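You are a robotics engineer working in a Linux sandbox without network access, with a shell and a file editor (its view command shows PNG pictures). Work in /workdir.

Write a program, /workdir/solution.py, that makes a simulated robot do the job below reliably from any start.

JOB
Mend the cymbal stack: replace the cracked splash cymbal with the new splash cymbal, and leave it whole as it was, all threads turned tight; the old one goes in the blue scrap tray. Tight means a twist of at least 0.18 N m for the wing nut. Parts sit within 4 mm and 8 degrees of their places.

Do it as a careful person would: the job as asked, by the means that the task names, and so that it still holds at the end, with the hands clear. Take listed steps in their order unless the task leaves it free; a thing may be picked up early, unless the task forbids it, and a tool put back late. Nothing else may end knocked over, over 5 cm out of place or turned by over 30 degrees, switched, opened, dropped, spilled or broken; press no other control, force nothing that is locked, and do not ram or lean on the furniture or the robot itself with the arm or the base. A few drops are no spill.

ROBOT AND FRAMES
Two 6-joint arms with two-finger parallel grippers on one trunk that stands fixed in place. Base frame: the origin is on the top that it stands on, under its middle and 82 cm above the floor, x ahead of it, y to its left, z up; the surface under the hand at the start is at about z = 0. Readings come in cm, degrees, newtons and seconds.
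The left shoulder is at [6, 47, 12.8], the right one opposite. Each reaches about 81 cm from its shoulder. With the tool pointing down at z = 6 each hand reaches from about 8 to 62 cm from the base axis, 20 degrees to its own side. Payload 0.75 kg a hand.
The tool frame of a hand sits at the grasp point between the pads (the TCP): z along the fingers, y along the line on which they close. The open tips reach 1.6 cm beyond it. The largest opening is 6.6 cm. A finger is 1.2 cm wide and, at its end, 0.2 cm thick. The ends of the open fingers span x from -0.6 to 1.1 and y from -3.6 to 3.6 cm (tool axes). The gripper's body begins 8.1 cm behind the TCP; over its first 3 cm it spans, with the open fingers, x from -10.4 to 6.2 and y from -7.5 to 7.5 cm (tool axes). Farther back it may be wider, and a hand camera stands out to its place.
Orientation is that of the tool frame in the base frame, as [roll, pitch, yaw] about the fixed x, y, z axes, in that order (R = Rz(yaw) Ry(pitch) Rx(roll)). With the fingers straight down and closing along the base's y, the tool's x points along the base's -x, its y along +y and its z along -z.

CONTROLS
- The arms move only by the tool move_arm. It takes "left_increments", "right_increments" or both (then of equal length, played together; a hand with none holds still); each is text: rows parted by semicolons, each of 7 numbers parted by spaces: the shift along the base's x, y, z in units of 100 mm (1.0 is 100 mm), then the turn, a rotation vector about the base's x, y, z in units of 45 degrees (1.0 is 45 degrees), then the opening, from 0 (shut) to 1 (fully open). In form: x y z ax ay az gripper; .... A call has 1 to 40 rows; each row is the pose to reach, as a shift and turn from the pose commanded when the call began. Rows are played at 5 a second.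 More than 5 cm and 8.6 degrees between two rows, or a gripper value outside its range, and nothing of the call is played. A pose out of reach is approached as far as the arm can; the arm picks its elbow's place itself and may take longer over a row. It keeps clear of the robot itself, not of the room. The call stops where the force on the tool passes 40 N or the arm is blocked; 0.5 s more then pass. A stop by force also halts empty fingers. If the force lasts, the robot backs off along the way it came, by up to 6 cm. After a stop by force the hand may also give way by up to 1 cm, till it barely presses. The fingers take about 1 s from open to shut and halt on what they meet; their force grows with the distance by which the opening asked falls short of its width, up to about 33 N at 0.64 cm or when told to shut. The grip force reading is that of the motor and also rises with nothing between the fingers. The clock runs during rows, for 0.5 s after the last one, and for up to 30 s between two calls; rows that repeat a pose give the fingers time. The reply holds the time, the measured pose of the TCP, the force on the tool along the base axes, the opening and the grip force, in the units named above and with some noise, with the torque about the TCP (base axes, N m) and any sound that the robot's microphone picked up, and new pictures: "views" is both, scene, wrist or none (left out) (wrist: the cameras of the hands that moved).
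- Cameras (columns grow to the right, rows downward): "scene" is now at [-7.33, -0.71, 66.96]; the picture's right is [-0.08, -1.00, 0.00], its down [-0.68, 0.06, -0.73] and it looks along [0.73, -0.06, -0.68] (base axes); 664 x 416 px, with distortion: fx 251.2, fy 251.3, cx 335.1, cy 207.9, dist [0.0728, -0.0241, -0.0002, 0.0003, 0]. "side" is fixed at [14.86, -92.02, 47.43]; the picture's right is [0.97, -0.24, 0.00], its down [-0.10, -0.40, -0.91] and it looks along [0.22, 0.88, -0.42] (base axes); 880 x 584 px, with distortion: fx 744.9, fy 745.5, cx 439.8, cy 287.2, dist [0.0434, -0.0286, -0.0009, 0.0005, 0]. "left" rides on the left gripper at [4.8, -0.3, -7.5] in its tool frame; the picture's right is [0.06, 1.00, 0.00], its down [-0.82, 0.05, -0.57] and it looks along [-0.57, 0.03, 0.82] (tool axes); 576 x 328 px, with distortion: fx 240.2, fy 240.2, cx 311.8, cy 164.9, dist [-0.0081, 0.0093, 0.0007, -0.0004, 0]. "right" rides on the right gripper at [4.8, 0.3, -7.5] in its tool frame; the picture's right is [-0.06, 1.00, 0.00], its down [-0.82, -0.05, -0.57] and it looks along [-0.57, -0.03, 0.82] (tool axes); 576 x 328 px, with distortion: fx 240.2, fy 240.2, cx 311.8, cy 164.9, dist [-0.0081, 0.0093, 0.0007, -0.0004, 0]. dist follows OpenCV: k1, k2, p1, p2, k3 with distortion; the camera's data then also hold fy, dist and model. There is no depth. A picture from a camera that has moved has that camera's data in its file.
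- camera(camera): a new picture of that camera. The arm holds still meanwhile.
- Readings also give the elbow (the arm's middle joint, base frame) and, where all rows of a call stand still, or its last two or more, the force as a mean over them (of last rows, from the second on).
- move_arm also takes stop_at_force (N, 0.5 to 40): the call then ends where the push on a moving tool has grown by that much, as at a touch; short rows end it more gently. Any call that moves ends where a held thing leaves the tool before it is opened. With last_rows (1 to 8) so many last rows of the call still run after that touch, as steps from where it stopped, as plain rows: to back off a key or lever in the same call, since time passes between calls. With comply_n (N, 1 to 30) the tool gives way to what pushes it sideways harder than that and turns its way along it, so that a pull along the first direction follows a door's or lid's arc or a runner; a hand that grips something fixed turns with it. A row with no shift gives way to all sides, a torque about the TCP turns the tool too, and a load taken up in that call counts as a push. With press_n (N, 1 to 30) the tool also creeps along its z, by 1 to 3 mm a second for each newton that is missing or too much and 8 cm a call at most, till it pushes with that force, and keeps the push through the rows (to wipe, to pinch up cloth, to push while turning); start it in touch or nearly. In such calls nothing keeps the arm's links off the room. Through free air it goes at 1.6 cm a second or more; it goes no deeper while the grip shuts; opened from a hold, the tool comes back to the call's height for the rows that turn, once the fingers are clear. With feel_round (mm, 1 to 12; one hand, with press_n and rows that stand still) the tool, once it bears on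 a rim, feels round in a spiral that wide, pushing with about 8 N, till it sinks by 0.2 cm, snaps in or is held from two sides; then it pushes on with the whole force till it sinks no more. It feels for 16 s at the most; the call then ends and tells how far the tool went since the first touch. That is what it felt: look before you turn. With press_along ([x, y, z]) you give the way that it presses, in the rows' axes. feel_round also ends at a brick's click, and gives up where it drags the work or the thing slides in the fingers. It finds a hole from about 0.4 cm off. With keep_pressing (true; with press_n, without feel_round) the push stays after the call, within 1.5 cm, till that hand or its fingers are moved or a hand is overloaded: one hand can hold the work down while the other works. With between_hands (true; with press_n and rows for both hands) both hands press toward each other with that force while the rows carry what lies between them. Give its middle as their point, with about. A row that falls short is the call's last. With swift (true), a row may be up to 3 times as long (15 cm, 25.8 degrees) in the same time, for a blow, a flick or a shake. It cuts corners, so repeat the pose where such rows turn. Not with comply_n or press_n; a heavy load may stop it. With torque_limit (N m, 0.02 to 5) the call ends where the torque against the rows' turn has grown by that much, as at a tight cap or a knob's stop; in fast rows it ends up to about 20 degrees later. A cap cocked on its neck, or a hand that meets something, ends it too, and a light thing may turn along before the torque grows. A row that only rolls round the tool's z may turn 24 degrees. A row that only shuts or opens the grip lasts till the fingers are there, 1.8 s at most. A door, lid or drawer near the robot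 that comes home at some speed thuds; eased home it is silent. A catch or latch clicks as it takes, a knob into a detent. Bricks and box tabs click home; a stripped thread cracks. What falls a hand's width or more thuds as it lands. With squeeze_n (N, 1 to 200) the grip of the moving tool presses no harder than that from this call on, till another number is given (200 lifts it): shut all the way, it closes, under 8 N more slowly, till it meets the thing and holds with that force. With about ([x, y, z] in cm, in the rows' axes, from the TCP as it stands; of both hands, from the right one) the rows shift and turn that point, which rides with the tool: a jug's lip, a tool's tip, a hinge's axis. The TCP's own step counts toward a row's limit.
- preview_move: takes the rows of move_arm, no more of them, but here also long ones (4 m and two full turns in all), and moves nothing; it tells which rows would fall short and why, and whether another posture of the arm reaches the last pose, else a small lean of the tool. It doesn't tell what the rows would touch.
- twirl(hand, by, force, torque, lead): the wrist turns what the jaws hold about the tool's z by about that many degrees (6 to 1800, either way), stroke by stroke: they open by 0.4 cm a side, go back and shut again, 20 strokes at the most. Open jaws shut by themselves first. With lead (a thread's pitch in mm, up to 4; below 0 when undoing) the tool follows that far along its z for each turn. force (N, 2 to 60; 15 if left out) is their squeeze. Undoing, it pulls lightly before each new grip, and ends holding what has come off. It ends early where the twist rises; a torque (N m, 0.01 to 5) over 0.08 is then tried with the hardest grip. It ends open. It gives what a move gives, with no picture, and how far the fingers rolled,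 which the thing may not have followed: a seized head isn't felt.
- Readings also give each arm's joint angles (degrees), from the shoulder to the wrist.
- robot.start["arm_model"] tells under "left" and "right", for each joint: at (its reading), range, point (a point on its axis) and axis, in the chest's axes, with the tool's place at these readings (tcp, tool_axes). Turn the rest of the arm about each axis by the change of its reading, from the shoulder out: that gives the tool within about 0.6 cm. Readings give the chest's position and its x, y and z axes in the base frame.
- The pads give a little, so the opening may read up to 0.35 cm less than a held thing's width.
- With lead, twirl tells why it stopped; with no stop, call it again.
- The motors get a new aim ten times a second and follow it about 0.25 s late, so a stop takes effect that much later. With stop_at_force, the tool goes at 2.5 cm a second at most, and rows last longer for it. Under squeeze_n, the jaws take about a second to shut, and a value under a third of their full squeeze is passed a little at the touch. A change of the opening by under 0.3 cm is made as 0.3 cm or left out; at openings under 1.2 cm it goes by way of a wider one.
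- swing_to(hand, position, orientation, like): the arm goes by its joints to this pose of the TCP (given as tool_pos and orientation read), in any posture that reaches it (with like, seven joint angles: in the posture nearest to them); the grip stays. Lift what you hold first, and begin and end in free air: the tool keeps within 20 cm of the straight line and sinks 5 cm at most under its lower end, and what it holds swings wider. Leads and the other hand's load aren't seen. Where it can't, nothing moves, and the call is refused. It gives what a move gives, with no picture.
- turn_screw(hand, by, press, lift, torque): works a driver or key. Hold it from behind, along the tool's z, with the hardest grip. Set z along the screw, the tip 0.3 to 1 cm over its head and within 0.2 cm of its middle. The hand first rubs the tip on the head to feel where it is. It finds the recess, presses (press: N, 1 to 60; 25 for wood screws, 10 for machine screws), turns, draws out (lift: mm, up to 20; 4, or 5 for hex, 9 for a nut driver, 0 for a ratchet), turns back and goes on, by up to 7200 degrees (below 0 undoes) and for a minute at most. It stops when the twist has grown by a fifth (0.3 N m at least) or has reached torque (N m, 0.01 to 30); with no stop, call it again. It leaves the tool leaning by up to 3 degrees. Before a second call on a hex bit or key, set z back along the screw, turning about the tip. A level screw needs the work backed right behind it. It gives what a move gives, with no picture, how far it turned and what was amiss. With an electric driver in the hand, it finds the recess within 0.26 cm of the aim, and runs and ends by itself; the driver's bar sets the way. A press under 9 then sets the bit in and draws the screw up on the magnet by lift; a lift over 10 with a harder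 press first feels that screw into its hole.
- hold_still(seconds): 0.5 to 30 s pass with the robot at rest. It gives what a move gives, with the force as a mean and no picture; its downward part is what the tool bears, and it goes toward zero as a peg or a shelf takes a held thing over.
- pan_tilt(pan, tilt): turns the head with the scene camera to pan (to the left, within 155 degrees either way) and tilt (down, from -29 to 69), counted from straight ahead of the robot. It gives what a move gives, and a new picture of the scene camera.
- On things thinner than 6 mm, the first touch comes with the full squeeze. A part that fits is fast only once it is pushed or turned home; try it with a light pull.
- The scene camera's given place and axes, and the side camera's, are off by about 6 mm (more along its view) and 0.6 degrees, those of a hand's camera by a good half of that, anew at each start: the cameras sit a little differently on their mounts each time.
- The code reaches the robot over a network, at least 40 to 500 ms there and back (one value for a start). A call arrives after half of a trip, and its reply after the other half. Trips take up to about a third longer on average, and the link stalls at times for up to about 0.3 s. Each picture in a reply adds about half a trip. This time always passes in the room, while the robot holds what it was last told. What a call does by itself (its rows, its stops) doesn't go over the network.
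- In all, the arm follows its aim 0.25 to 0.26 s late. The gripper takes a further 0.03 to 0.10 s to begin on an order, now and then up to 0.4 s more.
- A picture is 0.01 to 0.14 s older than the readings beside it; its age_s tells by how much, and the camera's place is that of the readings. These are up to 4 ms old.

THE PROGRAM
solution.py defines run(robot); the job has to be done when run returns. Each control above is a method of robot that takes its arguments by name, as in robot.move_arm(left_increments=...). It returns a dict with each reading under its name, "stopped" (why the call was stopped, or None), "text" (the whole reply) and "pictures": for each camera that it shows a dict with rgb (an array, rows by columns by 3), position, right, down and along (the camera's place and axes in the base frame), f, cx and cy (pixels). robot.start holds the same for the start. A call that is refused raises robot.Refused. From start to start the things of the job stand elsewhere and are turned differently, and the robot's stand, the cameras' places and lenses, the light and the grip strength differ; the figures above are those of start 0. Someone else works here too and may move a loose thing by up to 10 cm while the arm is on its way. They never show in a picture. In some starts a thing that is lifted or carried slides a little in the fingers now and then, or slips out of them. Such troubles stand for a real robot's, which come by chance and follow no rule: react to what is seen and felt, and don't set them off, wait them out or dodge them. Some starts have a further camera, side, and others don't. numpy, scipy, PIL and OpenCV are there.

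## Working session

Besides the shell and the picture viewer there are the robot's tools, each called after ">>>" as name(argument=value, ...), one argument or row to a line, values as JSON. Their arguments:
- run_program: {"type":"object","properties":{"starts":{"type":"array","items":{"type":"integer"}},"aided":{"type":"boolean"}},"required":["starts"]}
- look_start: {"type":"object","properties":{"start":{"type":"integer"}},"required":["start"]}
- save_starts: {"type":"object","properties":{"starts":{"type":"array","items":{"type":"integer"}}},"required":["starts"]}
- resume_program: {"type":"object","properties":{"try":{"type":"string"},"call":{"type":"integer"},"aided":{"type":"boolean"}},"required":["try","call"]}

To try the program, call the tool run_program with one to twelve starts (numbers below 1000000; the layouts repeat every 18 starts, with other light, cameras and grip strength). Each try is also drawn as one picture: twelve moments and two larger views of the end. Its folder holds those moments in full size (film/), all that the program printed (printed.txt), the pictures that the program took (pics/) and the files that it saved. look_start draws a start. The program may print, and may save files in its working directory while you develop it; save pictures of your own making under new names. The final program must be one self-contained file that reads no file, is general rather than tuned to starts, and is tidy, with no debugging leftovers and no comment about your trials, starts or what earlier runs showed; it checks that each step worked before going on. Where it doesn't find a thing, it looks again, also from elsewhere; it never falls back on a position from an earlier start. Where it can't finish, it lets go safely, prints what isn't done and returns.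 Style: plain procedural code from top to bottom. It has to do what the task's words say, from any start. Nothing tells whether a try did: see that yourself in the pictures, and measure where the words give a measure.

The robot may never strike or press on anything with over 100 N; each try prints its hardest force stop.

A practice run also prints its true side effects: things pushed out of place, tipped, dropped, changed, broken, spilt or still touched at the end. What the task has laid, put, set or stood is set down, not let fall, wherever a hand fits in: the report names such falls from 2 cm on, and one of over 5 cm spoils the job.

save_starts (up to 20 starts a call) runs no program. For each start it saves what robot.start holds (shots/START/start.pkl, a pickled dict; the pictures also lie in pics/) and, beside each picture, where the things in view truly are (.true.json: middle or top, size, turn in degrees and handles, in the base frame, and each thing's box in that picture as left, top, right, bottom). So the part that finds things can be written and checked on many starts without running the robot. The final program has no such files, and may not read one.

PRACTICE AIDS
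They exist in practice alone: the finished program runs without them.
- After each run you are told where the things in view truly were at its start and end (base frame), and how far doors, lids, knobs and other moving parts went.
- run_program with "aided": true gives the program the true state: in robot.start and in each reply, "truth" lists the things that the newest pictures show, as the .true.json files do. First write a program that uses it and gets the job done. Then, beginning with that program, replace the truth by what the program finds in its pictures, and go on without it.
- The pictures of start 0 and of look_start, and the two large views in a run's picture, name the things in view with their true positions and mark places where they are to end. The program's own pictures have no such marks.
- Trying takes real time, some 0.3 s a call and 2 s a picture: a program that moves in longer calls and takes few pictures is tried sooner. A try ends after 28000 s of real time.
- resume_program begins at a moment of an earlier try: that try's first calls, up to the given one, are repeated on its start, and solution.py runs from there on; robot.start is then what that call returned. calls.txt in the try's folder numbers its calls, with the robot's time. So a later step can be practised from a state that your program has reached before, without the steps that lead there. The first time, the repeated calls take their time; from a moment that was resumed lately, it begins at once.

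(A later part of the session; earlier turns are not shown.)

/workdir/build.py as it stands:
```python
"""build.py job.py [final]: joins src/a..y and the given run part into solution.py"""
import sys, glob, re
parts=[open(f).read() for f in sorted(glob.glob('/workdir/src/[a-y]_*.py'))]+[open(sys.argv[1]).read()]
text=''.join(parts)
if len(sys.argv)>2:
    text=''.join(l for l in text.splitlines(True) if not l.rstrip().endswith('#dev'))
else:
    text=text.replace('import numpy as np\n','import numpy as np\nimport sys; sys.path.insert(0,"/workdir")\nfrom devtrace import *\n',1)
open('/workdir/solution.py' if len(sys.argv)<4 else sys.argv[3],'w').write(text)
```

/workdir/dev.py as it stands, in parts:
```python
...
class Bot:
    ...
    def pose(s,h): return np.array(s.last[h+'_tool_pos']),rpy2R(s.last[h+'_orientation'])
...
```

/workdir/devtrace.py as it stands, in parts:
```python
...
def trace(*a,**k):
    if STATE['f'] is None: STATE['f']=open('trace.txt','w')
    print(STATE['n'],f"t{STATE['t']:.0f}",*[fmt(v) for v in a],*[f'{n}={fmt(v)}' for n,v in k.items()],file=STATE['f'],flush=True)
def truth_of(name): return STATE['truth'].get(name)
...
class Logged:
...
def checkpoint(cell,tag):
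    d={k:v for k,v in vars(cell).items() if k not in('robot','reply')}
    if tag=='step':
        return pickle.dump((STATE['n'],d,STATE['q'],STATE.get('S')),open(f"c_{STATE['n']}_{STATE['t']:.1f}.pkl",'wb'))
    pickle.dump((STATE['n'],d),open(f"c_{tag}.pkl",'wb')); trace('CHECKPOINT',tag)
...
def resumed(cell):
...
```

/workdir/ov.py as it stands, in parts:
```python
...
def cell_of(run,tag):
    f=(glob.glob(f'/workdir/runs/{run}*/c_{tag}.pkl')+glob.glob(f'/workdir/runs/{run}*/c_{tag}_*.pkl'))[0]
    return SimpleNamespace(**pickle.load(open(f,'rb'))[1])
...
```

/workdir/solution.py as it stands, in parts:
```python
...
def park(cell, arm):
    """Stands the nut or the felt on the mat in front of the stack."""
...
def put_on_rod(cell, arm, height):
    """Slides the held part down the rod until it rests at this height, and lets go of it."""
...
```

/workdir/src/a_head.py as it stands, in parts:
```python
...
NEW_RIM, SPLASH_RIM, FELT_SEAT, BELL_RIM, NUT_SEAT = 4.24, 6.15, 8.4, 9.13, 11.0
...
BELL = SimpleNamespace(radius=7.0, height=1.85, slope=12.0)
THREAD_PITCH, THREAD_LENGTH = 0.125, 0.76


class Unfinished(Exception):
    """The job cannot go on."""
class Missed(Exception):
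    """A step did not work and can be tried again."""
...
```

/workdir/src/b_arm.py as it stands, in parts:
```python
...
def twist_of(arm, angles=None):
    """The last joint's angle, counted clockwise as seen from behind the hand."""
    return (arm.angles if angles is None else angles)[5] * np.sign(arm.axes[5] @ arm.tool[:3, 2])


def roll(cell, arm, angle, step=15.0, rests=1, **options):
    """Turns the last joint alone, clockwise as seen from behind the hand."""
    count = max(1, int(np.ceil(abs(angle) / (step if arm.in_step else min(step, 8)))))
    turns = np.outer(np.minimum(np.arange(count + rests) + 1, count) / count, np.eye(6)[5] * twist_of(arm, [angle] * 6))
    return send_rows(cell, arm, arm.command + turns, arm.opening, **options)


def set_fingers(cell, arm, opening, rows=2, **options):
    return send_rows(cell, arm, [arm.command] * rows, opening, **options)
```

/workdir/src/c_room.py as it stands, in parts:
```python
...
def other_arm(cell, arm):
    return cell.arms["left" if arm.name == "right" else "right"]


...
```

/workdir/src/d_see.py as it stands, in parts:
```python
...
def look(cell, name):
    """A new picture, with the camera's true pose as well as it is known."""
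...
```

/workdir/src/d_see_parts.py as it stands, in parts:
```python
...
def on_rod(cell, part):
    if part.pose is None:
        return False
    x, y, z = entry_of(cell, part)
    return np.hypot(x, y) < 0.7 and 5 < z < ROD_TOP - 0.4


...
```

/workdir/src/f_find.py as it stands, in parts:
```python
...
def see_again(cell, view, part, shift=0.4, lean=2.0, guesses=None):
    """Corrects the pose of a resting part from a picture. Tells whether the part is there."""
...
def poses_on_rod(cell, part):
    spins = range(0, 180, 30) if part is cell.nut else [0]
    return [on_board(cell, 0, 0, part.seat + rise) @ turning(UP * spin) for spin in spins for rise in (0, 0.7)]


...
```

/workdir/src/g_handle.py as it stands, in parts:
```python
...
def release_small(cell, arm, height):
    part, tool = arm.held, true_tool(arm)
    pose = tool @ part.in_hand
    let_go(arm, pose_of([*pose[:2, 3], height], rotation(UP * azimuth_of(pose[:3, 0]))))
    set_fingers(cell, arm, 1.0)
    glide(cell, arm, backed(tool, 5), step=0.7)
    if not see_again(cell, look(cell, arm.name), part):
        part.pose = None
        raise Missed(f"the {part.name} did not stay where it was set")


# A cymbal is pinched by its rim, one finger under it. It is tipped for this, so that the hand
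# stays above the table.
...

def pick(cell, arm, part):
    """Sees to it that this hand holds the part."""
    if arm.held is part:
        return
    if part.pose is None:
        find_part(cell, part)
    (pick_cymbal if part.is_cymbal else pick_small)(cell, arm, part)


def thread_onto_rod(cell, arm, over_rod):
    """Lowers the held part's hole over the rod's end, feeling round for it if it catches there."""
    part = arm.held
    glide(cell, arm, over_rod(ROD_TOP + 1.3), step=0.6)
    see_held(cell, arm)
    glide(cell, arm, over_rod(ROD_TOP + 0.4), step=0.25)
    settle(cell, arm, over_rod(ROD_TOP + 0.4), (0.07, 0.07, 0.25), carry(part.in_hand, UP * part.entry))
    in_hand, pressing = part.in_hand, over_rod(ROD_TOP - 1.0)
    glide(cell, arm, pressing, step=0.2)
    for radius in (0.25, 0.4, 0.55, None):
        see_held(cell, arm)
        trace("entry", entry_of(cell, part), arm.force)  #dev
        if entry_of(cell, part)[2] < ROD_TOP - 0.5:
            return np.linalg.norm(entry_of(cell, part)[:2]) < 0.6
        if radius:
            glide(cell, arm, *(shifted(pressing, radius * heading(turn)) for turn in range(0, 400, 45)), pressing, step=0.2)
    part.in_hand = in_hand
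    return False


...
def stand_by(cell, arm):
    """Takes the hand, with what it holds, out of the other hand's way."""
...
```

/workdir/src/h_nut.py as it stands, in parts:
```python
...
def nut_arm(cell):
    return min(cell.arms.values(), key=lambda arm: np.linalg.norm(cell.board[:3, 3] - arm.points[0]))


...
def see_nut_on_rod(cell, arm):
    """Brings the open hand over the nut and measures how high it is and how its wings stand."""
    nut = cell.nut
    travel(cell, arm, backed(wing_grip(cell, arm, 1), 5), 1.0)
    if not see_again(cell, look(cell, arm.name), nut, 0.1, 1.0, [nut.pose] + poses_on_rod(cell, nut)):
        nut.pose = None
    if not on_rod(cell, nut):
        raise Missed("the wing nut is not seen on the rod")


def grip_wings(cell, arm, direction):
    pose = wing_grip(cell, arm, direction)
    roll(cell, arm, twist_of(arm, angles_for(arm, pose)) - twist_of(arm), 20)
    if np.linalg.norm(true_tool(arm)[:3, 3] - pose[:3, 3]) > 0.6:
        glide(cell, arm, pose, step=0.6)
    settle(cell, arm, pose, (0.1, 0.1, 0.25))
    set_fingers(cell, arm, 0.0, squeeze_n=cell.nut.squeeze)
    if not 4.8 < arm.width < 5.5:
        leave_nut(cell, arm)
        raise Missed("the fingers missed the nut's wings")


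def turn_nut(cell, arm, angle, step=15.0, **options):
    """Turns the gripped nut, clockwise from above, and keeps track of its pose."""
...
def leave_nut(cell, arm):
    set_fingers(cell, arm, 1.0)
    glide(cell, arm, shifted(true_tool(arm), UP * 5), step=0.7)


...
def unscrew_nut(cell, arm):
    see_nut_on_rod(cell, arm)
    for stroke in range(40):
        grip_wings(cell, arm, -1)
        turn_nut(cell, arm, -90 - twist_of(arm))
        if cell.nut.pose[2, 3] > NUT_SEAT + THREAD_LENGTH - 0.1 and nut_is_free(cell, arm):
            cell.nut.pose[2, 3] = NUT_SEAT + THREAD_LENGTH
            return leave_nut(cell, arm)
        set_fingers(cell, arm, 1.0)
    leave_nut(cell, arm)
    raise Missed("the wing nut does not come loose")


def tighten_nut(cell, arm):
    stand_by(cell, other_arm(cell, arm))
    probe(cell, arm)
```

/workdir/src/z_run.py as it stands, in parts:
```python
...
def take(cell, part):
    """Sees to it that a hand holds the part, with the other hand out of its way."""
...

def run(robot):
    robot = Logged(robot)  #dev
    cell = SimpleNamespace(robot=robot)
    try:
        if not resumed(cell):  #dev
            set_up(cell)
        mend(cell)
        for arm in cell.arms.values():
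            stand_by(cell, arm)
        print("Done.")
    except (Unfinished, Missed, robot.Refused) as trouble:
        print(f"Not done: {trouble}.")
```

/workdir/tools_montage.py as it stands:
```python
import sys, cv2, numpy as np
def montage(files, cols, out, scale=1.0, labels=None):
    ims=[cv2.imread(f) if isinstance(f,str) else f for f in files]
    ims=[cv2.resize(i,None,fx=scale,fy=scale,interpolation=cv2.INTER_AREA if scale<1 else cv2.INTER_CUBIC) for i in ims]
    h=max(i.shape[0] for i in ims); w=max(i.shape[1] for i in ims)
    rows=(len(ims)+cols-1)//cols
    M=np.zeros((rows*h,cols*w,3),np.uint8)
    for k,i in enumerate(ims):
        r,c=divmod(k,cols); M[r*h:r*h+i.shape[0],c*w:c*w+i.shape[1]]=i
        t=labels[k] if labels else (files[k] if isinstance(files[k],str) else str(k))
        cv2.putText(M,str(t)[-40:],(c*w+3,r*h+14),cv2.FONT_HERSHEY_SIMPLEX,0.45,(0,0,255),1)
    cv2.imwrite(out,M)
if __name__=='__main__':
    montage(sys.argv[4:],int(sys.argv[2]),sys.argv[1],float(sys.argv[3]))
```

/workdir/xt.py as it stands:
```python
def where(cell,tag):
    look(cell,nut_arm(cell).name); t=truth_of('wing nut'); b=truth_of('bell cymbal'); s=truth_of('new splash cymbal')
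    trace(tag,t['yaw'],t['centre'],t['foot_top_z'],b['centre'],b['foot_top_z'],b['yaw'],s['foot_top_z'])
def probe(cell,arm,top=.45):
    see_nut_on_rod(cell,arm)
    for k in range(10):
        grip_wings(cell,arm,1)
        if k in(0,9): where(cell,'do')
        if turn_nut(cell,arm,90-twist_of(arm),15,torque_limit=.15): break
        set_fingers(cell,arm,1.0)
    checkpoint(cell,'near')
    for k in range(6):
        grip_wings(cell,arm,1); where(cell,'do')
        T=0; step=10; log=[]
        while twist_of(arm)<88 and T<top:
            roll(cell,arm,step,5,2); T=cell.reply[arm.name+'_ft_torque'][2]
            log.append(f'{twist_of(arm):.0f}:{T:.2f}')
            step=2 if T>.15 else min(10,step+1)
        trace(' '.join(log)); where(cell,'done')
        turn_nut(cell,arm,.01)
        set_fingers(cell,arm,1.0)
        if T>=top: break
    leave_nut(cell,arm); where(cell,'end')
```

```bash
cd /workdir && python - <<'EOF'
import re
p='src/h_nut.py'; s=open(p).read()
i=s.index('def tighten_nut')
s=s[:i]+'''def twist_home(cell, arm):
    """Turns the gripped nut on until it resists hard. Returns the turn that took, or None if the stroke ran out."""
    start, slack = twist_of(arm), 0
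    while twist_of(arm) < 105:
        if slack < 4:
            turn_nut(cell, arm, 1.5, rests=2)
        else:
            turn_nut(cell, arm, min(55, 106 - twist_of(arm)), 1.5, torque_limit=0.15)
        twist = cell.reply[arm.name + "_ft_torque"][2]
        if twist > TIGHT:
            return twist_of(arm) - start
        slack = 0 if cell.reply["stopped"] or twist > 0.16 else slack + 1
        if abs(arm.width - 5.1) > 0.25:
            break
    return None


def tighten_nut(cell, arm):
    """Spins the nut down, then twists it home until it stands firm under two fresh grips."""
    stand_by(cell, other_arm(cell, arm))
    see_nut_on_rod(cell, arm)
    while cell.nut.pose[2, 3] > NUT_SEAT + 0.12:
        grip_wings(cell, arm, 1, 20)
        stopped = turn_nut(cell, arm, 90 - twist_of(arm), torque_limit=0.2)
        set_fingers(cell, arm, 1.0)
        if stopped:
            break
    checkpoint(cell, "step")  #dev
    firm = 0
    for stroke in range(20):
        grip_wings(cell, arm, 1, 200)
        turn = twist_home(cell, arm)
        where(cell, 'home %s' % turn)  #dev
        set_fingers(cell, arm, 1.0)
        firm = firm + 1 if turn is not None and turn < 5 else 0
        if firm == 2:
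            undo_test(cell, arm)  #dev
            return leave_nut(cell, arm)
    leave_nut(cell, arm)
    raise Missed("the wing nut does not get tight")


'''
s=s.replace('''def grip_wings(cell, arm, direction):''','''def grip_wings(cell, arm, direction, squeeze):''').replace("squeeze_n=cell.nut.squeeze)","squeeze_n=squeeze)").replace("grip_wings(cell, arm, -1)","grip_wings(cell, arm, -1, 200)")
s=s.replace('''    if not see_again(cell, look(cell, arm.name), nut, 0.1, 1.0, [nut.pose] + poses_on_rod(cell, nut)):
        nut.pose = None
    if not on_rod(cell, nut):
        raise Missed("the wing nut is not seen on the rod")
''','''    height = nut.pose[2, 3]
    if not see_again(cell, look(cell, arm.name), nut, 0.1, 1.0, [nut.pose] + poses_on_rod(cell, nut)):
        nut.pose = None
    if not on_rod(cell, nut):
        raise Missed("the wing nut is not seen on the rod")
    if abs(nut.pose[2, 3] - height) < 0.5:
        nut.pose[2, 3] = height
''')
open(p,'w').write(s)
p='src/a_head.py'; s=open(p).read()
s=s.replace("THREAD_PITCH, THREAD_LENGTH = 0.125, 0.76\n","THREAD_PITCH, THREAD_LENGTH = 0.125, 0.76\n# The wrist's reading at which the nut counts as tight: 0.18 N m, the wrist's friction and a margin.\nTIGHT = 0.45\n")
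open(p,'w').write(s)
p='src/g_handle.py'; s=open(p).read()
i=s.index('def pick(cell'); j=s.index('def thread_onto_rod')
s=s[:i]+s[j:]
open(p,'w').write(s)
open('xt.py','w').write('''def where(cell,tag):
    look(cell,nut_arm(cell).name); t=truth_of('wing nut'); b=truth_of('bell cymbal'); s=truth_of('cymbal stand')
    if t: trace(tag,t['yaw'],t['centre'],b['centre'],b['foot_top_z'],b['yaw'],s['centre'],s['yaw'])
def undo_test(cell,arm):
    cell.robot.hold_still(seconds=20)
    grip_wings(cell,arm,-1,200); log=[]
    for k in range(30):
        roll(cell,arm,-1.5,5,2); log.append(f"{twist_of(arm):.1f}:{cell.reply[arm.name+'_ft_torque'][2]:.2f}")
    trace('UNDO',' '.join(log)); where(cell,'undone'); log=[]
    for k in range(40):
        roll(cell,arm,1.5,5,2); T=cell.reply[arm.name+'_ft_torque'][2]; log.append(f"{twist_of(arm):.1f}:{T:.2f}")
        if T>.5: break
    trace('REDO',' '.join(log)); where(cell,'redone')
''')
EOF
grep -n "def release_small" -A10 src/g_handle.py | head -3; ./mk
```

```text
131:def release_small(cell, arm, height):
132-    part, tool = arm.held, true_tool(arm)
133-    pose = tool @ part.in_hand
```

```bash
cd /workdir && python - <<'EOF'
p='src/g_handle.py'; s=open(p).read()
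s=s.replace('''        raise Missed(f"the {part.name} did not stay where it was set")
''','''        raise Missed(f"the {part.name} did not stay where it was set")
    if abs(part.pose[2, 3] - height) < 0.5:
        part.pose[2, 3] = height
''')
open(p,'w').write(s)
EOF
./mk; python - <<'EOF'
import sys; sys.path.insert(0,'/workdir')
from ov import *
c=cell_of('037_start0','335'); print(c.nut.pose)
EOF
```

```text
[[ 0.64 -0.77  0.01 38.31]
 [ 0.77  0.64  0.   -9.7 ]
 [-0.01  0.    1.   11.76]
 [ 0.    0.    0.    1.  ]]
```

>>> resume_program(
  try="037_start0",
  call=335,
  aided=true,
)

```text
start 0: the program ran to its end; ended at 1138 s after 162 calls; force stops 0; side effects: none; picture: runs/042_start0/film.png
truly, at the start (base frame, cm): new splash cymbal middle [39.3, 16.0, 5.4], turned -90.0 degrees; bell cymbal middle [38.3, -10.0, 10.0], turned -90.0 degrees; wing nut middle [38.3, -10.0, 12.4], turned -90.0 degrees; cracked splash cymbal middle [38.3, -10.0, 7.2], turned -90.0 degrees; scrap top [35.8, -35.0, 1.2], turned -90.0 degrees; blue scrap tray middle [35.8, -35.0, 2.2], turned -90.0 degrees; cymbal stand middle [38.3, -10.0, 6.9], turned -90.0 degrees; cymbal board middle [35.8, -10.5, 3.8], turned -90.0 degrees; cymbal leaflet middle [61.7, -15.8, 13.3], turned -88.0 degrees
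truly, at the end (base frame, cm): new splash cymbal middle [38.2, -9.9, 7.2], turned -62.0 degrees; thick felt middle [38.3, -10.0, 9.5], turned -171.0 degrees; bell cymbal middle [38.2, -10.1, 10.0], turned -156.0 degrees; wing nut middle [38.3, -10.0, 12.3], turned 66.0 degrees; cracked splash cymbal middle [34.2, -35.6, 2.4], turned -126.0 degrees; scrap top [35.6, -35.1, 1.2], turned -90.0 degrees; blue scrap tray middle [35.6, -35.1, 2.2], turned -90.0 degrees; cymbal stand middle [38.3, -10.0, 6.9], turned -90.0 degrees; cymbal board middle [35.8, -10.5, 3.8], turned -90.0 degrees
Done.
```

```bash
cd /workdir; ./tr 042 "turn|home|DO|done|STOP|TEXT" 700 | sed 's/\[[-0-9. ]*\] 5/5/' | cut -c1-700 | awk '{print}' | tail -110
```

```text
341 t802 turn 91.50 11.73 5.11 [-0.06, 0.14, 0.02] None
345 t811 turn 179.50 11.66 5.11 [-0.05, -0.1, 0.06] None
350 t821 turn 180.30 11.60 5.11 [0.03, 0.05, 0.02] None
355 t832 turn 179.80 11.54 5.11 [-0.09, 0.35, 0.05] None
359 t841 turn 180.50 11.48 5.11 [-0.32, 0.26, 0.02] None
364 t852 turn 180.00 11.41 5.11 [-0.24, 0.22, 0.05] None
368 t861 turn 179.50 11.35 5.11 [-0.11, 0.07, 0.07] None
372 t870 turn 180.40 11.29 5.11 [-0.06, 0.05, 0.08] None
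377 t880 turn 179.70 11.23 5.11 [-0.12, 0.24, 0.05] None
381 t890 turn 179.80 11.16 5.11 [-0.34, 0.28, 0.04] None
385 t899 turn 180.00 11.10 5.11 [-0.17, 0.3, 0.05] None
389 t906 turn 1.10 11.10 5.07 [-0.08, 0.09, 0.0] None
390 t907 turn 1.10 11.10 5.07 [-0.08, 0.1, 0.05] None
391 t908 turn 1.60 11.10 5.07 [-0.07, 0.07, 0.06] None
392 t909 turn 1.80 11.10 5.07 [-0.11, 0.1, 0.04] None
393 t918 turn 54.70 11.08 5.07 [0.09, -0.1, 0.06] None
394 t926 turn 55.00 11.06 5.07 [0.06, -0.03, 0.07] None
395 t934 turn 54.80 11.04 5.07 [-0.03, 0.03, 0.05] None
396 t938 turn 26.40 11.03 5.07 [-0.04, 0.13, 0.03] None
397 t938 home None 32.00 [38.3, -10.0, 12.4] [38.2, -10.0, 10.0] [9.1, 11.0] -153.00 [38.3, -10.0, 6.9] -90.00
401 t946 turn 1.10 11.03 5.07 [-0.29, 0.33, 0.03] None
402 t947 turn 1.30 11.03 5.07 [-0.26, 0.33, 0.05] None
403 t948 turn 1.60 11.03 5.07 [-0.32, 0.36, 0.05] None
404 t949 turn 1.70 11.03 5.07 [-0.33, 0.35, 0.05] None
405 t958 turn 54.80 11.01 5.07 [-0.02, 0.03, 0.05] None
406 t966 turn 54.60 10.99 5.07 [0.12, -0.13, 0.05] None
407 t974 turn 55.40 10.97 5.07 [-0.06, 0.12, 0.03] None
408 t976 turn 8.60 10.97 5.07 [-0.12, 0.19, 0.02] None
409 t976 home None -147.00 [38.3, -10.0, 12.4] [38.2, -10.1, 10.0] [9.0, 11.0] -153.00 [38.3, -10.0, 6.9] -90.00
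415 t986 turn 1.10 10.97 5.07 [-0.28, 0.34, 0.04] None
416 t987 turn 1.70 10.97 5.07 [-0.35, 0.39, 0.02] None
417 t988 turn 1.20 10.97 5.07 [-0.35, 0.45, 0.04] None
418 t990 turn 1.90 10.97 5.07 [0.11, 0.27, 0.04] None
419 t998 turn 54.50 10.95 5.07 [-0.09, -0.36, 0.06] None
420 t1006 turn 54.80 10.93 5.07 [-0.2, -0.29, 0.01] None
421 t1010 STOPPED move_arm stopped in row 11 (right hand): the torque grew by the amount asked; the commanded pose is now the measuone
421 t1010 turn 13.30 10.93 5.07 [-0.28, 0.32, -0.06] stopped in row 11 (right hand): the torque grew by the amount asked; the commanded pose is now the measuone
422 t1011 turn 0.50 10.93 5.07 [-0.34, 0.25, 0.05] None
423 t1012 turn 1.70 10.92 5.07 [-0.34, 0.22, 0.06] None
424 t1013 turn 1.60 10.92 5.07 [-0.34, 0.22, 0.11] None
425 t1015 turn 1.10 10.92 5.07 [-0.34, 0.23, 0.02] None
426 t1022 STOPPED move_arm stopped in row 32 (right hand): the torque grew by the amount asked; the commanded pose is now the measuone
426 t1022 turn 43.40 10.91 5.07 [-0.34, 0.4, -0.01] stopped in row 32 (right hand): the torque grew by the amount asked; the commanded pose is now the measuone
427 t1024 turn 0.50 10.91 5.07 [-0.37, 0.38, 0.03] None
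428 t1025 turn 1.60 10.91 5.07 [-0.37, 0.31, 0.09] None
429 t1026 turn 1.70 10.91 5.07 [-0.27, 0.22, 0.06] None
430 t1026 home None 32.00 [38.3, -10.0, 12.3] [38.2, -10.1, 9.9] [9.0, 10.9] -155.00 [38.3, -10.0, 6.9] -90.00
434 t1036 turn 0.90 10.91 5.07 [0.14, -0.07, 0.05] None
435 t1037 turn 0.10 10.91 5.07 [-0.09, 0.18, 0.29] None
436 t1038 turn 0.00 10.91 5.07 [0.11, 0.03, 0.57] None
437 t1038 home 1.000001015501553 31.00 [38.3, -10.0, 12.3] [38.2, -10.1, 10.0] [9.0, 10.9] -156.00 [38.3, -10.0, 6.9] -90.00
443 t1047 turn -0.00 10.91 5.07 [-0.24, 0.41, 0.19] None
444 t1048 turn 0.10 10.91 5.07 [-0.36, 0.5, 0.43] None
445 t1049 turn 0.80 10.91 5.07 [0.05, 0.1, 0.62] None
446 t1049 home 0.9000047915896658 31.00 [38.3, -10.0, 12.3] [38.2, -10.1, 10.0] [9.0, 10.9] -156.00 [38.3, -10.0, 6.9] -90.00
482 t1118 UNDO 106.4:-0.02 105.2:-0.05 103.9:-0.06 102.3:-0.03 100.7:-0.10 99.3:-0.02 98.0:-0.04 96.1:-0.05 94.9:-0.06 93.2:-0.07 92.1:-0.02 90.2:-0.03 88.8:-0.02 87.2:-0.04 86.0:-0.04 84.4:-0.06 82.8:-0.04 81.6:-0.07 79.9:-0.05 78.1:-0.06 77.0:-0.09 75.4:-0.07 73.7:-0.07 72.5:-0.10 70.8:-0.05 69.4:-0.05 67.9:-0.04 66.5:-0.05 64.7:-0.03 63.5:-0.05
483 t1118 undone 75.00 [38.3, -10.0, 12.3] [38.2, -10.1, 10.0] [9.0, 10.9] -155.00 [38.3, -10.0, 6.9] -90.00
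492 t1130 REDO 64.0:0.07 65.5:0.02 67.1:0.01 68.5:0.02 70.2:0.04 71.4:0.05 72.7:0.08 72.8:0.29 72.9:0.53
493 t1130 redone 66.00 [38.3, -10.0, 12.3] [38.2, -10.1, 10.0] [9.0, 10.9] -155.00 [38.3, -10.0, 6.9] -90.00
```

```bash
cd /workdir && cat runs/029_start4/trace.txt | cut -c1-400 | tail -70; ls x*.py; cat runs/029_start4/printed.txt | tail -30
```

```text
60 t150 fit wing nut [-0.01 -0.   10.89] [-0.14  0.66 -0.27] share=0.70 n=133 miss=0.48
60 t150 NOTE again wing nut true [ 0.   0.  12.4] tilt 0 yaw -90.00 err [ 0.01  0.   -0.14]
64 t161 CHECKPOINT gripped
65 t163 step 60.38 61.30 -0.10 5.10 
66 t164 step 58.88 60.00 -0.07 5.10 
68 t166 step 57.38 58.30 -0.09 5.10 (-86.0, [11.0, 13.8])
69 t167 step 55.88 56.90 -0.05 5.10 
70 t168 step 54.38 55.40 -0.13 5.10 
72 t170 step 52.88 53.49 -0.05 5.10 (-82.0, [11.0, 13.8])
73 t171 step 51.38 51.70 0.00 5.10 
74 t173 step 49.88 50.70 -0.12 5.10 
76 t174 step 48.38 49.03 -0.08 5.10 (-77.0, [11.0, 13.8])
77 t176 step 46.88 47.70 -0.11 5.10 
78 t177 step 45.38 46.00 -0.06 5.10 
80 t178 step 43.88 44.46 -0.06 5.10 (-73.0, [11.0, 13.8])
81 t180 step 33.88 34.40 -0.04 5.10 
82 t181 step 23.88 24.40 -0.06 5.10 
84 t183 step 13.88 14.65 -0.03 5.10 (-43.0, [11.0, 13.8])
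85 t184 step 3.88 4.20 -0.05 5.10 
86 t186 step -6.12 -5.80 0.00 5.10 
88 t187 step -16.12 -15.83 -0.03 5.10 (-12.0, [11.0, 13.8])
89 t189 step -6.12 -6.50 0.03 5.10 
90 t190 step 3.88 3.30 0.03 5.10 
92 t191 step 13.88 13.63 0.03 5.10 (-42.0, [11.0, 13.8])
93 t193 step 23.88 23.40 0.04 5.10 
94 t194 step 33.88 33.30 0.05 5.10 
95 t196 step 35.38 34.70 0.10 5.10 
96 t197 step 36.88 36.10 0.07 5.10 
98 t198 step 38.38 37.57 0.05 5.10 (-66.0, [11.0, 13.8])
99 t200 step 39.88 39.00 0.06 5.10 
100 t201 step 41.38 40.40 0.06 5.10 
102 t203 step 42.88 42.42 0.09 5.10 (-71.0, [11.0, 13.8])
103 t204 step 44.38 43.70 0.06 5.10 
104 t206 step 45.88 45.00 0.08 5.10 
106 t207 step 47.38 46.52 0.10 5.10 (-75.0, [11.0, 13.8])
107 t209 step 48.88 48.10 0.07 5.10 
108 t210 step 50.38 49.40 0.01 5.10 
110 t212 step 51.88 51.24 0.08 5.10 (-80.0, [11.0, 13.8])
111 t213 step 53.38 52.50 0.07 5.10 
112 t214 step 54.88 54.30 0.07 5.10 
114 t216 step 56.38 55.49 0.08 5.10 (-84.0, [11.0, 13.8])
115 t217 step 57.88 57.10 0.14 5.10 
116 t219 step 59.38 58.20 0.09 5.10 
118 t220 step 60.88 59.76 0.16 5.10 (-88.0, [11.0, 13.8])
119 t222 step 62.38 61.10 0.12 5.10 
120 t223 step 63.88 62.50 0.13 5.10 
122 t224 step 65.38 63.90 0.16 5.10 (-92.0, [11.0, 13.8])
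123 t226 step 66.88 65.30 0.15 5.10 
124 t227 step 68.38 67.00 0.23 5.10 
126 t229 step 69.88 68.52 0.21 5.10 (-97.0, [11.0, 13.8])
127 t230 step 71.38 69.80 0.20 5.10 
128 t232 step 72.88 71.10 0.25 5.10 
130 t233 step 74.38 72.28 0.29 5.10 (-100.0, [11.0, 13.8])
131 t235 step 75.88 73.60 0.33 5.10 
132 t236 step 77.38 74.90 0.38 5.10 
134 t238 step 78.88 76.39 0.41 5.10 (-104.0, [11.0, 13.8])
135 t239 step 80.38 77.50 0.47 5.10 
136 t240 step 81.88 78.50 0.52 5.10 
138 t242 step 83.38 80.05 0.57 5.10 (-108.0, [11.0, 13.8])
139 t244 step 84.88 81.20 0.59 5.10 
141 t245 step 86.38 82.55 0.62 5.10 (-109.0, [11.0, 13.8])
x1.py
x2.py
x3.py
x4.py
x5.py
x6.py
x7.py
xb.py
xs.py
xt.py
```

```bash
cd /workdir && for r in 030 033 034 035; do echo == $r; grep -v "fit \|NOTE\|plan\|held change" runs/${r}_start4/trace.txt | cut -c1-420 | tail -42; done
```

```text
== 030
153 t296 left 60.00 13.10 [11.7, 14.5] [9.1, 11.0]
153 t296 CHECKPOINT free
161 t313 shut wing nut 5.10 30.10
173 t333 entry [-0.12 -0.2  12.57] [ 6.8 12.9  8.4]
175 t337 entry [-0.05 -0.07 12.01] [ 6.3 14.5  2. ]
176 t339 lowest [-0.06 -0.01 11.86] [ 6.5 12.   4.9]
180 t343 put 154.00 13.10 [11.7, 14.5] [9.1, 11.0]
180 t343 CHECKPOINT put
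186 t355 do 154.00 13.20 [11.8, 14.6] [9.1, 11.0]
187 t357 turn 92.44 11.90 [-0.08 -0.   13.87] 5.10 [-0.19, 0.26, 0.08] None
192 t364 do 61.00 13.10 [11.7, 14.5] [9.1, 11.0]
193 t368 turn 179.42 11.84 [-0.11  0.01 14.13] 5.10 [0.0, 0.18, 0.06] None
198 t374 do -118.00 13.10 [11.7, 14.5] [9.1, 11.0]
199 t378 turn 180.28 11.78 [-0.08 -0.03 14.07] 5.10 [-0.53, 0.15, 0.07] None
204 t385 do 62.00 13.00 [11.6, 14.4] [9.1, 11.0]
205 t388 turn 180.16 11.72 [-0.07 -0.02 14.02] 5.10 [-0.39, 0.12, 0.05] None
209 t394 do -118.00 12.90 [11.5, 14.3] [9.1, 11.0]
210 t397 turn 179.65 11.65 [-0.04 -0.02 14.09] 5.10 [-0.45, 0.19, 0.04] None
214 t403 do 62.00 12.90 [11.5, 14.3] [9.1, 11.0]
215 t407 turn 179.76 11.59 [-0.09  0.01 14.06] 5.10 [-0.13, -0.05, 0.04] None
220 t414 do -117.00 12.80 [11.4, 14.2] [9.1, 11.0]
221 t418 turn 180.06 11.53 [-0.1  -0.04 13.7 ] 5.10 [-0.55, 0.18, 0.1] None
226 t424 do 63.00 12.80 [11.3, 14.2] [9.1, 11.0]
227 t428 turn 180.72 11.47 [ 0.02 -0.07 13.67] 5.10 [0.07, -0.03, 0.03] None
232 t435 do -118.00 12.70 [11.3, 14.1] [9.1, 11.0]
233 t439 turn 179.46 11.40 [-0.07 -0.03 13.59] 5.10 [-0.66, 0.25, 0.14] None
237 t445 do 63.00 12.60 [11.2, 14.0] [9.1, 11.0]
238 t448 turn 179.84 11.34 [-0.11 -0.02 13.54] 5.10 [-0.13, 0.04, 0.04] None
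239 t449 CHECKPOINT near
243 t455 do -117.00 12.60 [11.2, 14.0] [9.1, 11.0]
261 t480 -81:0.05 -71:0.07 -61:0.07 -51:0.08 -41:0.04 -31:0.06 -21:0.09 -11:0.07 -1:0.07 9:0.07 19:0.08 29:0.05 39:0.04 49:0.03 59:0.08 69:0.10 79:0.09 89:0.09
262 t480 done 63.00 12.50 [11.1, 13.9] [9.1, 11.0]
263 t481 turn 0.00 11.34 [-0.12  0.02 13.46] 5.10 [-0.28, 0.07, 0.03] None
269 t490 do 63.00 12.50 [11.1, 13.9] [9.1, 11.0]
287 t515 -81:0.03 -72:-0.01 -62:0.04 -52:0.05 -42:0.03 -32:0.09 -22:0.04 -12:0.03 -2:0.07 8:0.05 18:0.11 28:0.04 38:0.06 48:0.06 59:0.09 68:0.03 78:0.09 89:0.03
288 t515 done -116.00 12.40 [11.0, 13.8] [9.1, 11.0]
289 t516 turn -0.07 11.34 [-0.04 -0.07 13.46] 5.10 [0.02, 0.06, 0.04] None
293 t522 do -116.00 12.40 [11.0, 13.8] [9.1, 11.0]
318 t557 -82:0.04 -72:0.05 -62:0.03 -52:0.05 -42:0.03 -32:0.03 -22:0.06 -12:0.07 -2:0.03 8:0.07 18:0.06 28:0.06 38:0.08 48:0.12 58:0.13 68:0.20 69:0.27 71:0.29 73:0.31 75:0.37 76:0.42 78:0.48 79:0.54 81:0.55 83:0.66
319 t557 done 70.00 12.40 [11.0, 13.8] [9.1, 11.0]
320 t558 turn 0.28 11.34 [-0.11 -0.1  13.37] 5.10 [-0.5, 0.19, 0.6] None
324 t562 end 70.00 12.40 [11.0, 13.8] [9.1, 11.0]
== 033
183 t347 10 [28.3, 0.0, 10.0] -90.00 0 [-3.85 -4.53 11.7 ] [0.1 1.4 3.6] -90.00
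185 t348 9.60 [28.3, 0.0, 10.0] -90.00 0 [-3.84 -4.52 11.32] [0.1 1.5 2.5] -90.00
187 t350 9.40 [28.3, 0.0, 10.0] -90.00 0 [-3.78 -4.43 11.19] [-0.3  0.4  2.7] -90.00
189 t351 9.20 [28.3, 0.0, 10.0] -90.00 0 [-3.78 -4.38 11.05] [-0.7  0.1  4.1] -90.00
191 t352 9.00 [28.3, 0.0, 10.1] -89.00 5 [-3.73 -4.56 10.65] [0.8 0.2 3.6] -90.00
193 t353 8.80 [28.3, 0.0, 10.1] -90.00 7 [-3.84 -4.51 10.55] [-2.9 -5.2  0.9] -90.00
195 t355 8.60 [28.3, 0.0, 10.2] -89.00 9 [-3.8  -4.46 10.38] [-3.  -5.7  0.9] -90.00
197 t357 -120 [28.1, 0.2, 10.4] -80.00 15 [-3.04 -5.13  9.84] [3.1 7.5 1.4] -90.00
199 t360 -110 [28.1, 0.3, 10.4] -76.00 12 [-2.16 -5.49 10.11] [ 1.6  4.1 -2.3] -89.00
201 t363 -100 [28.1, 0.2, 10.3] -70.00 10 [-0.98 -5.77 10.35] [-4.6 -7.5 -1.2] -89.00
203 t366 -90 [28.1, 0.1, 10.3] -64.00 9 [-0.04 -5.81 10.43] [-3.4 -4.9  0.3] -89.00
205 t368 off [28.2, 0.0, 10.2] -66.00 6 [ 0.02 -5.81 17.35] [ 1.1  2.2 -3.7] -89.00
205 t368 CHECKPOINT turned
212 t387 do 156.00 [28.3, 0.0, 13.3] [11.9, 14.7] [28.2, 0.0, 10.2] [8.3, 12.1] -65.00 [4.2, 6.5]
213 t390 turn 94.59 11.92 [ 0.02 -0.01 14.65] 5.10 [-0.18, 0.09, 0.06] None
218 t400 turn 179.30 11.86 [-0.11 -0.02 14.13] 5.10 [-0.59, 0.18, 0.08] None
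224 t411 turn 180.00 11.79 [-0.06 -0.02 14.19] 5.10 [-0.7, 0.35, 0.11] None
229 t422 turn 179.70 11.73 [-0.07 -0.02 13.85] 5.10 [-0.34, 0.05, 0.1] None
234 t432 turn 180.10 11.67 [-0.13  0.01 13.98] 5.10 [-0.63, 0.18, 0.09] None
240 t445 turn 180.00 11.61 [-0.05 -0.04 14.05] 5.10 [-0.42, 0.09, 0.13] None
245 t455 turn 179.80 11.54 [-0.04 -0.06 13.7 ] 5.10 [-0.56, 0.12, 0.09] None
250 t465 turn 179.80 11.48 [-0.03 -0.06 13.56] 5.10 [-0.12, -0.07, 0.03] None
254 t475 turn 180.40 11.42 [-0.06 -0.01 13.65] 5.10 [-0.73, 0.21, 0.1] None
258 t481 do 62.00 [28.3, 0.0, 12.6] [11.2, 14.0] [28.1, 0.0, 10.2] [8.9, 11.5] -66.00 [4.2, 6.5]
259 t484 STOPPED move_arm stopped in row 12 (right hand): the torque grew by the amount asked; the commanded pose is now the measured one
259 t484 turn 135.60 11.37 [-0.09 -0.05 13.75] 5.10 [0.26, -0.03, -0.38] stopped in row 12 (right hand): the torque grew by the amount asked; the commanded pose is now the measured one
259 t484 CHECKPOINT near
262 t486 do -73.00 [28.3, 0.0, 12.6] [11.2, 14.0] [28.1, 0.0, 10.2] [9.3, 11.2] -66.00 [4.2, 6.5]
263 t488 49:0.55
264 t488 done -77.00 [28.3, 0.0, 12.6] [11.2, 14.0] [28.1, 0.0, 10.2] [9.3, 11.2] -66.00 [4.2, 6.5]
265 t489 turn 0.36 11.37 [-0.13 -0.05 13.75] 5.10 [-0.16, 0.09, 0.49] None
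269 t493 end -77.00 [28.3, 0.0, 12.6] [11.2, 14.0] [28.1, 0.0, 10.2] [9.3, 11.2] -66.00 [4.2, 6.5]
== 034
== 035
210 t382 push [-6.96  1.83  8.28] [-6.74  1.67  8.2 ]
216 t403 push [-6.89  1.96  8.36] [-6.46  1.84  8.27]
222 t425 push [-6.9   2.01  8.42] [-6.37  1.87  8.27]
225 t437 CHECKPOINT level
231 t451 do 156.00 [28.3, 0.0, 13.1] [11.7, 14.6] [28.2, 0.0, 10.0] [9.1, 11.0] -68.00 [4.2, 6.5]
232 t453 turn 94.04 11.88 [-0.08 -0.01 13.9 ] 5.10 [-0.37, 0.39, 0.06] None
237 t464 turn 180.10 11.82 [-0.08 -0.   13.96] 5.10 [-0.32, 0.08, 0.09] None
241 t474 turn 179.10 11.76 [-0.04 -0.02 13.99] 5.10 [-0.53, 0.27, 0.07] None
245 t483 turn 179.50 11.70 [-0.13  0.03 14.09] 5.10 [-0.57, 0.27, 0.07] None
250 t493 turn 180.20 11.63 [-0.09 -0.02 13.74] 5.10 [-0.59, 0.34, 0.06] None
255 t504 turn 179.70 11.57 [-0.02 -0.05 13.81] 5.10 [-0.49, 0.23, 0.06] None
259 t512 turn 180.50 11.51 [-0.02 -0.05 13.86] 5.10 [-0.16, -0.04, 0.03] None
263 t523 turn 179.50 11.45 [-0.08 -0.03 13.96] 5.10 [0.01, -0.04, 0.05] None
268 t533 turn 179.90 11.38 [-0.01 -0.07 13.41] 5.10 [-0.13, 0.07, 0.07] None
273 t540 do 63.00 [28.3, 0.0, 12.6] [11.2, 14.0] [28.2, 0.0, 10.0] [9.1, 11.0] -68.00 [4.2, 6.5]
274 t544 turn 179.94 11.32 [-0.06 -0.03 13.47] 5.10 [-0.59, 0.22, 0.07] None
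275 t545 CHECKPOINT near
278 t550 do -117.00 [28.3, 0.0, 12.6] [11.2, 14.0] [28.2, 0.0, 10.0] [9.1, 11.0] -68.00 [4.2, 6.5]
296 t575 -81:0.04 -71:0.09 -61:0.05 -51:0.03 -41:0.04 -31:0.03 -21:0.07 -11:0.01 -1:0.02 9:0.07 19:0.03 29:0.04 39:0.08 49:0.08 60:0.03 69:0.02 80:0.05 89:0.09
297 t575 done 64.00 [28.3, 0.0, 12.5] [11.1, 13.9] [28.2, 0.0, 10.0] [9.1, 11.0] -68.00 [4.2, 6.5]
298 t576 turn -0.03 11.32 [-0.06 -0.04 13.5 ] 5.10 [-0.39, 0.27, 0.07] None
302 t582 do 64.00 [28.3, 0.0, 12.5] [11.1, 13.9] [28.2, 0.0, 10.0] [9.1, 11.0] -68.00 [4.2, 6.5]
320 t608 -81:0.01 -71:0.07 -61:0.05 -51:0.06 -41:0.04 -31:0.03 -21:0.05 -11:0.03 -1:0.06 9:0.03 19:0.07 29:0.05 39:0.06 49:0.03 59:0.07 69:0.07 80:0.04 89:0.08
321 t608 done -116.00 [28.3, 0.0, 12.4] [11.0, 13.8] [28.2, 0.0, 10.0] [9.1, 11.0] -68.00 [4.2, 6.5]
322 t609 turn -0.09 11.32 [-0.06 -0.05 13.5 ] 5.10 [-0.68, 0.22, 0.11] None
327 t615 do -116.00 [28.3, 0.0, 12.4] [11.0, 13.8] [28.2, 0.0, 10.0] [9.1, 11.0] -68.00 [4.2, 6.5]
352 t651 -82:0.05 -71:0.07 -61:0.08 -51:0.05 -41:0.05 -31:0.06 -21:0.03 -11:0.05 -1:0.05 9:0.01 19:0.08 29:0.02 39:0.07 49:0.09 58:0.16 60:0.19 62:0.19 64:0.21 66:0.19 67:0.29 69:0.31 71:0.36 73:0.37 74:0.43 76:0.50
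353 t651 done 77.00 [28.3, 0.0, 12.4] [11.0, 13.8] [28.2, 0.0, 10.0] [9.1, 11.0] -69.00 [4.2, 6.5]
354 t652 turn 0.18 11.32 [-0.03 -0.07 13.4 ] 5.10 [-0.14, 0.06, 0.48] None
358 t656 end 76.00 [28.3, 0.0, 12.4] [11.0, 13.8] [28.2, 0.0, 10.0] [9.1, 11.0] -69.00 [4.2, 6.5]
```

```bash
cd /workdir
cat > x8.py <<'EOF'
exec(open('/workdir/xt.py').read())
exec(open('/workdir/src/z_run.py').read().split('def run(')[0])
def run(robot):
    robot = Logged(robot)
    cell = SimpleNamespace(robot=robot)
    resumed(cell)
    arm=nut_arm(cell)
    tighten_nut(cell,arm)
    trace('PART C')
    take(cell,cell.nut); park(cell,arm)
    take(cell,cell.bell)
    put_on_rod(cell,take(cell,cell.nut),NUT_SEAT+THREAD_LENGTH)
    tighten_nut(cell,arm)
EOF
python - <<'EOF'
s=open('/workdir/x8.py').read()
s=s.replace("exec(open('/workdir/xt.py').read())\n",open('/workdir/xt.py').read()).replace("exec(open('/workdir/src/z_run.py').read().split('def run(')[0])\n",open('/workdir/src/z_run.py').read().split('def run(')[0])
open('/tmp/job.py','w').write(s)
EOF
cat > mx <<'EOF'
#!/bin/bash
# mx xN.py: dev build with an experiment's run()
cd /workdir; python - "$1" <<'PY'
import sys
open('/tmp/job.py','w').write(open('xt.py').read()+open('src/z_run.py').read().split('def run(')[0]+open(sys.argv[1]).read())
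PY
python build.py /tmp/job.py && python -c "import ast;ast.parse(open('solution.py').read())" && python -m pyflakes solution.py 2>/dev/null | grep -v "devtrace\|may be undefined"
exit 0
EOF
chmod +x mx; sed -i 1,2d x8.py; ./mx x8.py; tail -15 solution.py
```

```text
            misses += 1
    raise Unfinished("too many steps went wrong")


def run(robot):
    robot = Logged(robot)
    cell = SimpleNamespace(robot=robot)
    resumed(cell)
    arm=nut_arm(cell)
    tighten_nut(cell,arm)
    trace('PART C')
    take(cell,cell.nut); park(cell,arm)
    take(cell,cell.bell)
    put_on_rod(cell,take(cell,cell.nut),NUT_SEAT+THREAD_LENGTH)
    tighten_nut(cell,arm)
```

>>> resume_program(
  try="037_start0",
  call=61,
  aided=true,
)

```text
start 0: the program crashed; ended at 354 s after 114 calls; force stops 0; side effects: none; picture: runs/043_start0/film.png
truly, at the start (base frame, cm): new splash cymbal middle [39.3, 16.0, 5.4], turned -90.0 degrees; bell cymbal middle [38.3, -10.0, 10.0], turned -90.0 degrees; wing nut middle [38.3, -10.0, 12.4], turned -90.0 degrees; cracked splash cymbal middle [38.3, -10.0, 7.2], turned -90.0 degrees; scrap top [35.8, -35.0, 1.2], turned -90.0 degrees; blue scrap tray middle [35.8, -35.0, 2.2], turned -90.0 degrees; cymbal stand middle [38.3, -10.0, 6.9], turned -90.0 degrees; cymbal board middle [35.8, -10.5, 3.8], turned -90.0 degrees; cymbal leaflet middle [61.7, -15.8, 13.3], turned -88.0 degrees
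truly, at the end (base frame, cm): new splash cymbal middle [39.3, 16.0, 5.4], turned -90.0 degrees; bell cymbal middle [38.1, -9.9, 10.0], turned -91.0 degrees; wing nut middle [38.2, -9.9, 12.4], turned -150.0 degrees; cracked splash cymbal middle [38.2, -9.9, 7.2], turned -90.0 degrees; scrap top [35.8, -35.0, 1.2], turned -90.0 degrees; cymbal stand middle [38.2, -9.9, 6.9], turned -90.0 degrees; cymbal board middle [35.8, -10.5, 3.8], turned -90.0 degrees; cymbal leaflet middle [61.7, -15.8, 13.3], turned -88.0 degrees; blue scrap tray middle [35.8, -35.0, 2.2], turned -90.0 degrees
Traceback (most recent call last):
  File "solution.py", line 1715, in run
    take(cell,cell.nut); park(cell,arm)
    ~~~~^^^^^^^^^^^^^^^
  File "solution.py", line 1662, in take
    unscrew_nut(cell, arm)
    ~~~~~~~~~~~^^^^^^^^^^^
  File "solution.py", line 1565, in unscrew_nut
    grip_wings(cell, arm, -1, 200)
    ~~~~~~~~~~^^^^^^^^^^^^^^^^^^^^
  File "solution.py", line 1533, in grip_wings
    raise Missed("the fingers missed the nut's wings")
<run_path>.Missed: the fingers missed the nut's wings
```

```bash
cd /workdir; ./tr 043 "turn|home|DO|done|STOP|TEXT|fit|PART|NOTE" 700 | sed 's/\[[-0-9. ]*\] 5/5/' | cut -c1-700 | tail -70
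```

```text
63 t152 fit nut [ 0.02  0.03 10.87] [0.24 1.36 0.25] share=0.73 n=128 miss=0.45
63 t152 NOTE again nut true [ 0.   0.  12.4] tilt 0 yaw -90.00 err [ 0.05  0.03 -0.16]
67 t164 turn 0.90 11.00 5.07 [-0.07, 0.03, -0.01] None
68 t166 turn 1.40 11.00 5.07 [0.04, -0.11, 0.07] None
69 t167 turn 1.60 11.00 5.07 [-0.09, 0.04, 0.05] None
70 t168 turn 1.50 11.00 5.07 [-0.11, 0.05, 0.09] None
71 t176 turn 52.80 10.98 5.07 [-0.14, -0.05, 0.09] None
72 t176 home None -148.00 [38.3, -10.0, 12.4] [38.3, -10.0, 10.0] [9.1, 11.0] -90.00 [38.3, -10.0, 6.9] -90.00
77 t184 turn 0.10 10.98 5.07 [0.15, -0.09, 0.22] None
78 t186 turn 1.40 10.98 5.07 [0.16, -0.09, 0.24] None
79 t187 turn 2.60 10.98 5.07 [0.12, -0.05, 0.07] None
80 t188 turn 1.40 10.98 5.07 [0.13, -0.06, 0.06] None
81 t189 turn 1.40 10.98 5.07 [0.2, -0.15, 0.12] None
82 t191 turn 0.10 10.98 5.07 [0.16, -0.12, 0.32] None
83 t192 turn 3.20 10.98 5.07 [-0.15, 0.42, 0.06] None
84 t193 turn 1.40 10.98 5.07 [0.01, 0.1, 0.05] None
85 t194 turn 1.60 10.98 5.07 [0.01, 0.1, 0.08] None
86 t196 turn 1.60 10.97 5.07 [0.05, 0.07, 0.08] None
87 t204 turn 54.70 10.96 5.07 [0.28, 0.05, 0.02] None
88 t205 STOPPED move_arm stopped in row 3 (right hand): the torque grew by the amount asked; the commanded pose is now the measuone
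88 t205 turn 0.60 10.96 5.07 [-0.08, 0.2, -0.04] stopped in row 3 (right hand): the torque grew by the amount asked; the commanded pose is now the measuone
89 t206 turn 0.50 10.96 5.07 [-0.17, 0.23, 0.02] None
90 t208 turn 1.60 10.95 5.07 [-0.12, 0.21, 0.05] None
91 t209 turn 1.20 10.95 5.07 [-0.13, 0.21, 0.06] None
92 t210 turn 0.90 10.95 5.07 [-0.14, 0.16, 0.14] None
93 t217 STOPPED move_arm stopped in row 23 (right hand): the torque grew by the amount asked; the commanded pose is now the measuone
93 t217 turn 30.10 10.94 5.07 [-0.06, 0.24, -0.05] stopped in row 23 (right hand): the torque grew by the amount asked; the commanded pose is now the measuone
94 t219 turn 0.30 10.94 5.07 [0.03, 0.02, 0.07] None
95 t220 turn 0.10 10.94 5.07 [-0.14, 0.19, 0.3] None
96 t221 turn 3.00 10.94 5.07 [-0.25, 0.11, 0.05] None
97 t222 turn 1.00 10.94 5.07 [-0.3, 0.18, 0.18] None
98 t224 turn -0.00 10.94 5.07 [-0.28, 0.16, 0.39] None
99 t225 turn 0.20 10.94 5.07 [-0.19, 0.1, 0.61] None
100 t225 home 109.00001272935984 104.00 [38.3, -9.9, 12.3] [38.3, -9.9, 10.0] [9.0, 10.9] -91.00 [38.3, -9.9, 6.9] -90.00
106 t233 turn 0.10 10.94 5.07 [-0.18, 0.11, 0.19] None
107 t234 turn 0.30 10.94 5.07 [-0.07, 0.08, 0.34] None
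108 t235 turn 0.70 10.94 5.07 [0.39, -0.11, 0.52] None
109 t235 home 1.1000043329160647 104.00 [38.3, -9.9, 12.4] [38.3, -9.9, 10.0] [9.1, 11.0] -91.00 [38.3, -9.9, 6.9] -90.00
113 t240 turn 0.10 10.94 5.11 [-0.23, 0.01, 0.23] None
114 t242 turn 0.20 10.94 5.07 [0.52, -0.06, 0.37] None
115 t243 turn 0.30 10.94 5.07 [0.42, -0.06, 0.57] None
116 t243 home 0.6000002212767512 104.00 [38.3, -10.0, 12.4] [38.3, -9.9, 10.0] [9.1, 11.0] -91.00 [38.3, -10.0, 6.9] -91.00
150 t305 UNDO 36.1:-0.26 35.0:-0.26 34.6:-0.47 34.3:-0.62 32.4:-0.54 31.7:-0.72 30.2:-0.73 29.0:-0.74 25.8:-0.49 23.1:-0.26 21.0:-0.21 18.7:-0.11 17.3:-0.03 15.6:-0.07 14.0:0.00 12.8:-0.08 11.0:-0.01 9.9:-0.04 8.2:-0.08 6.4:-0.06 5.3:-0.07 3.5:-0.05 2.2:-0.04 0.3:-0.11 0.0:-0.16 -1.9:-0.11 -5.4:0.25 -5.9:0.12 -11.5:0.75 -12.1:0.65
151 t305 undone 103.00 [38.3, -9.9, 12.3] [38.3, -9.9, 10.0] [9.0, 10.9] -91.00 [38.3, -9.9, 6.9] -91.00
152 t306 REDO -12.1:0.76
153 t306 redone 103.00 [38.3, -9.9, 12.3] [38.3, -9.9, 10.0] [9.0, 10.9] -91.00 [38.3, -9.9, 6.9] -91.00
155 t311 PART C
158 t320 fit nut [-0.08  0.05 11.22] [-0.28 -1.   12.09] share=0.75 n=141 miss=0.44
158 t320 NOTE again nut true [ 0.   0.1 12.4] tilt 0 yaw 103.00 err [-0.1  -0.05  0.19]
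162 t332 turn -125.70 10.99 5.07 [-0.11, 0.08, -0.02] None
167 t341 STOPPED move_arm stopped in row 4 (right hand): the held thing left the tool; the commanded pose is now the measuone
167 t341 turn -51.10 11.00 [ 0.66  0.16 13.41] 1.56 [-0.27, 0.24, -0.01] stopped in row 4 (right hand): the held thing left the tool; the commanded pose is now the measuone
```

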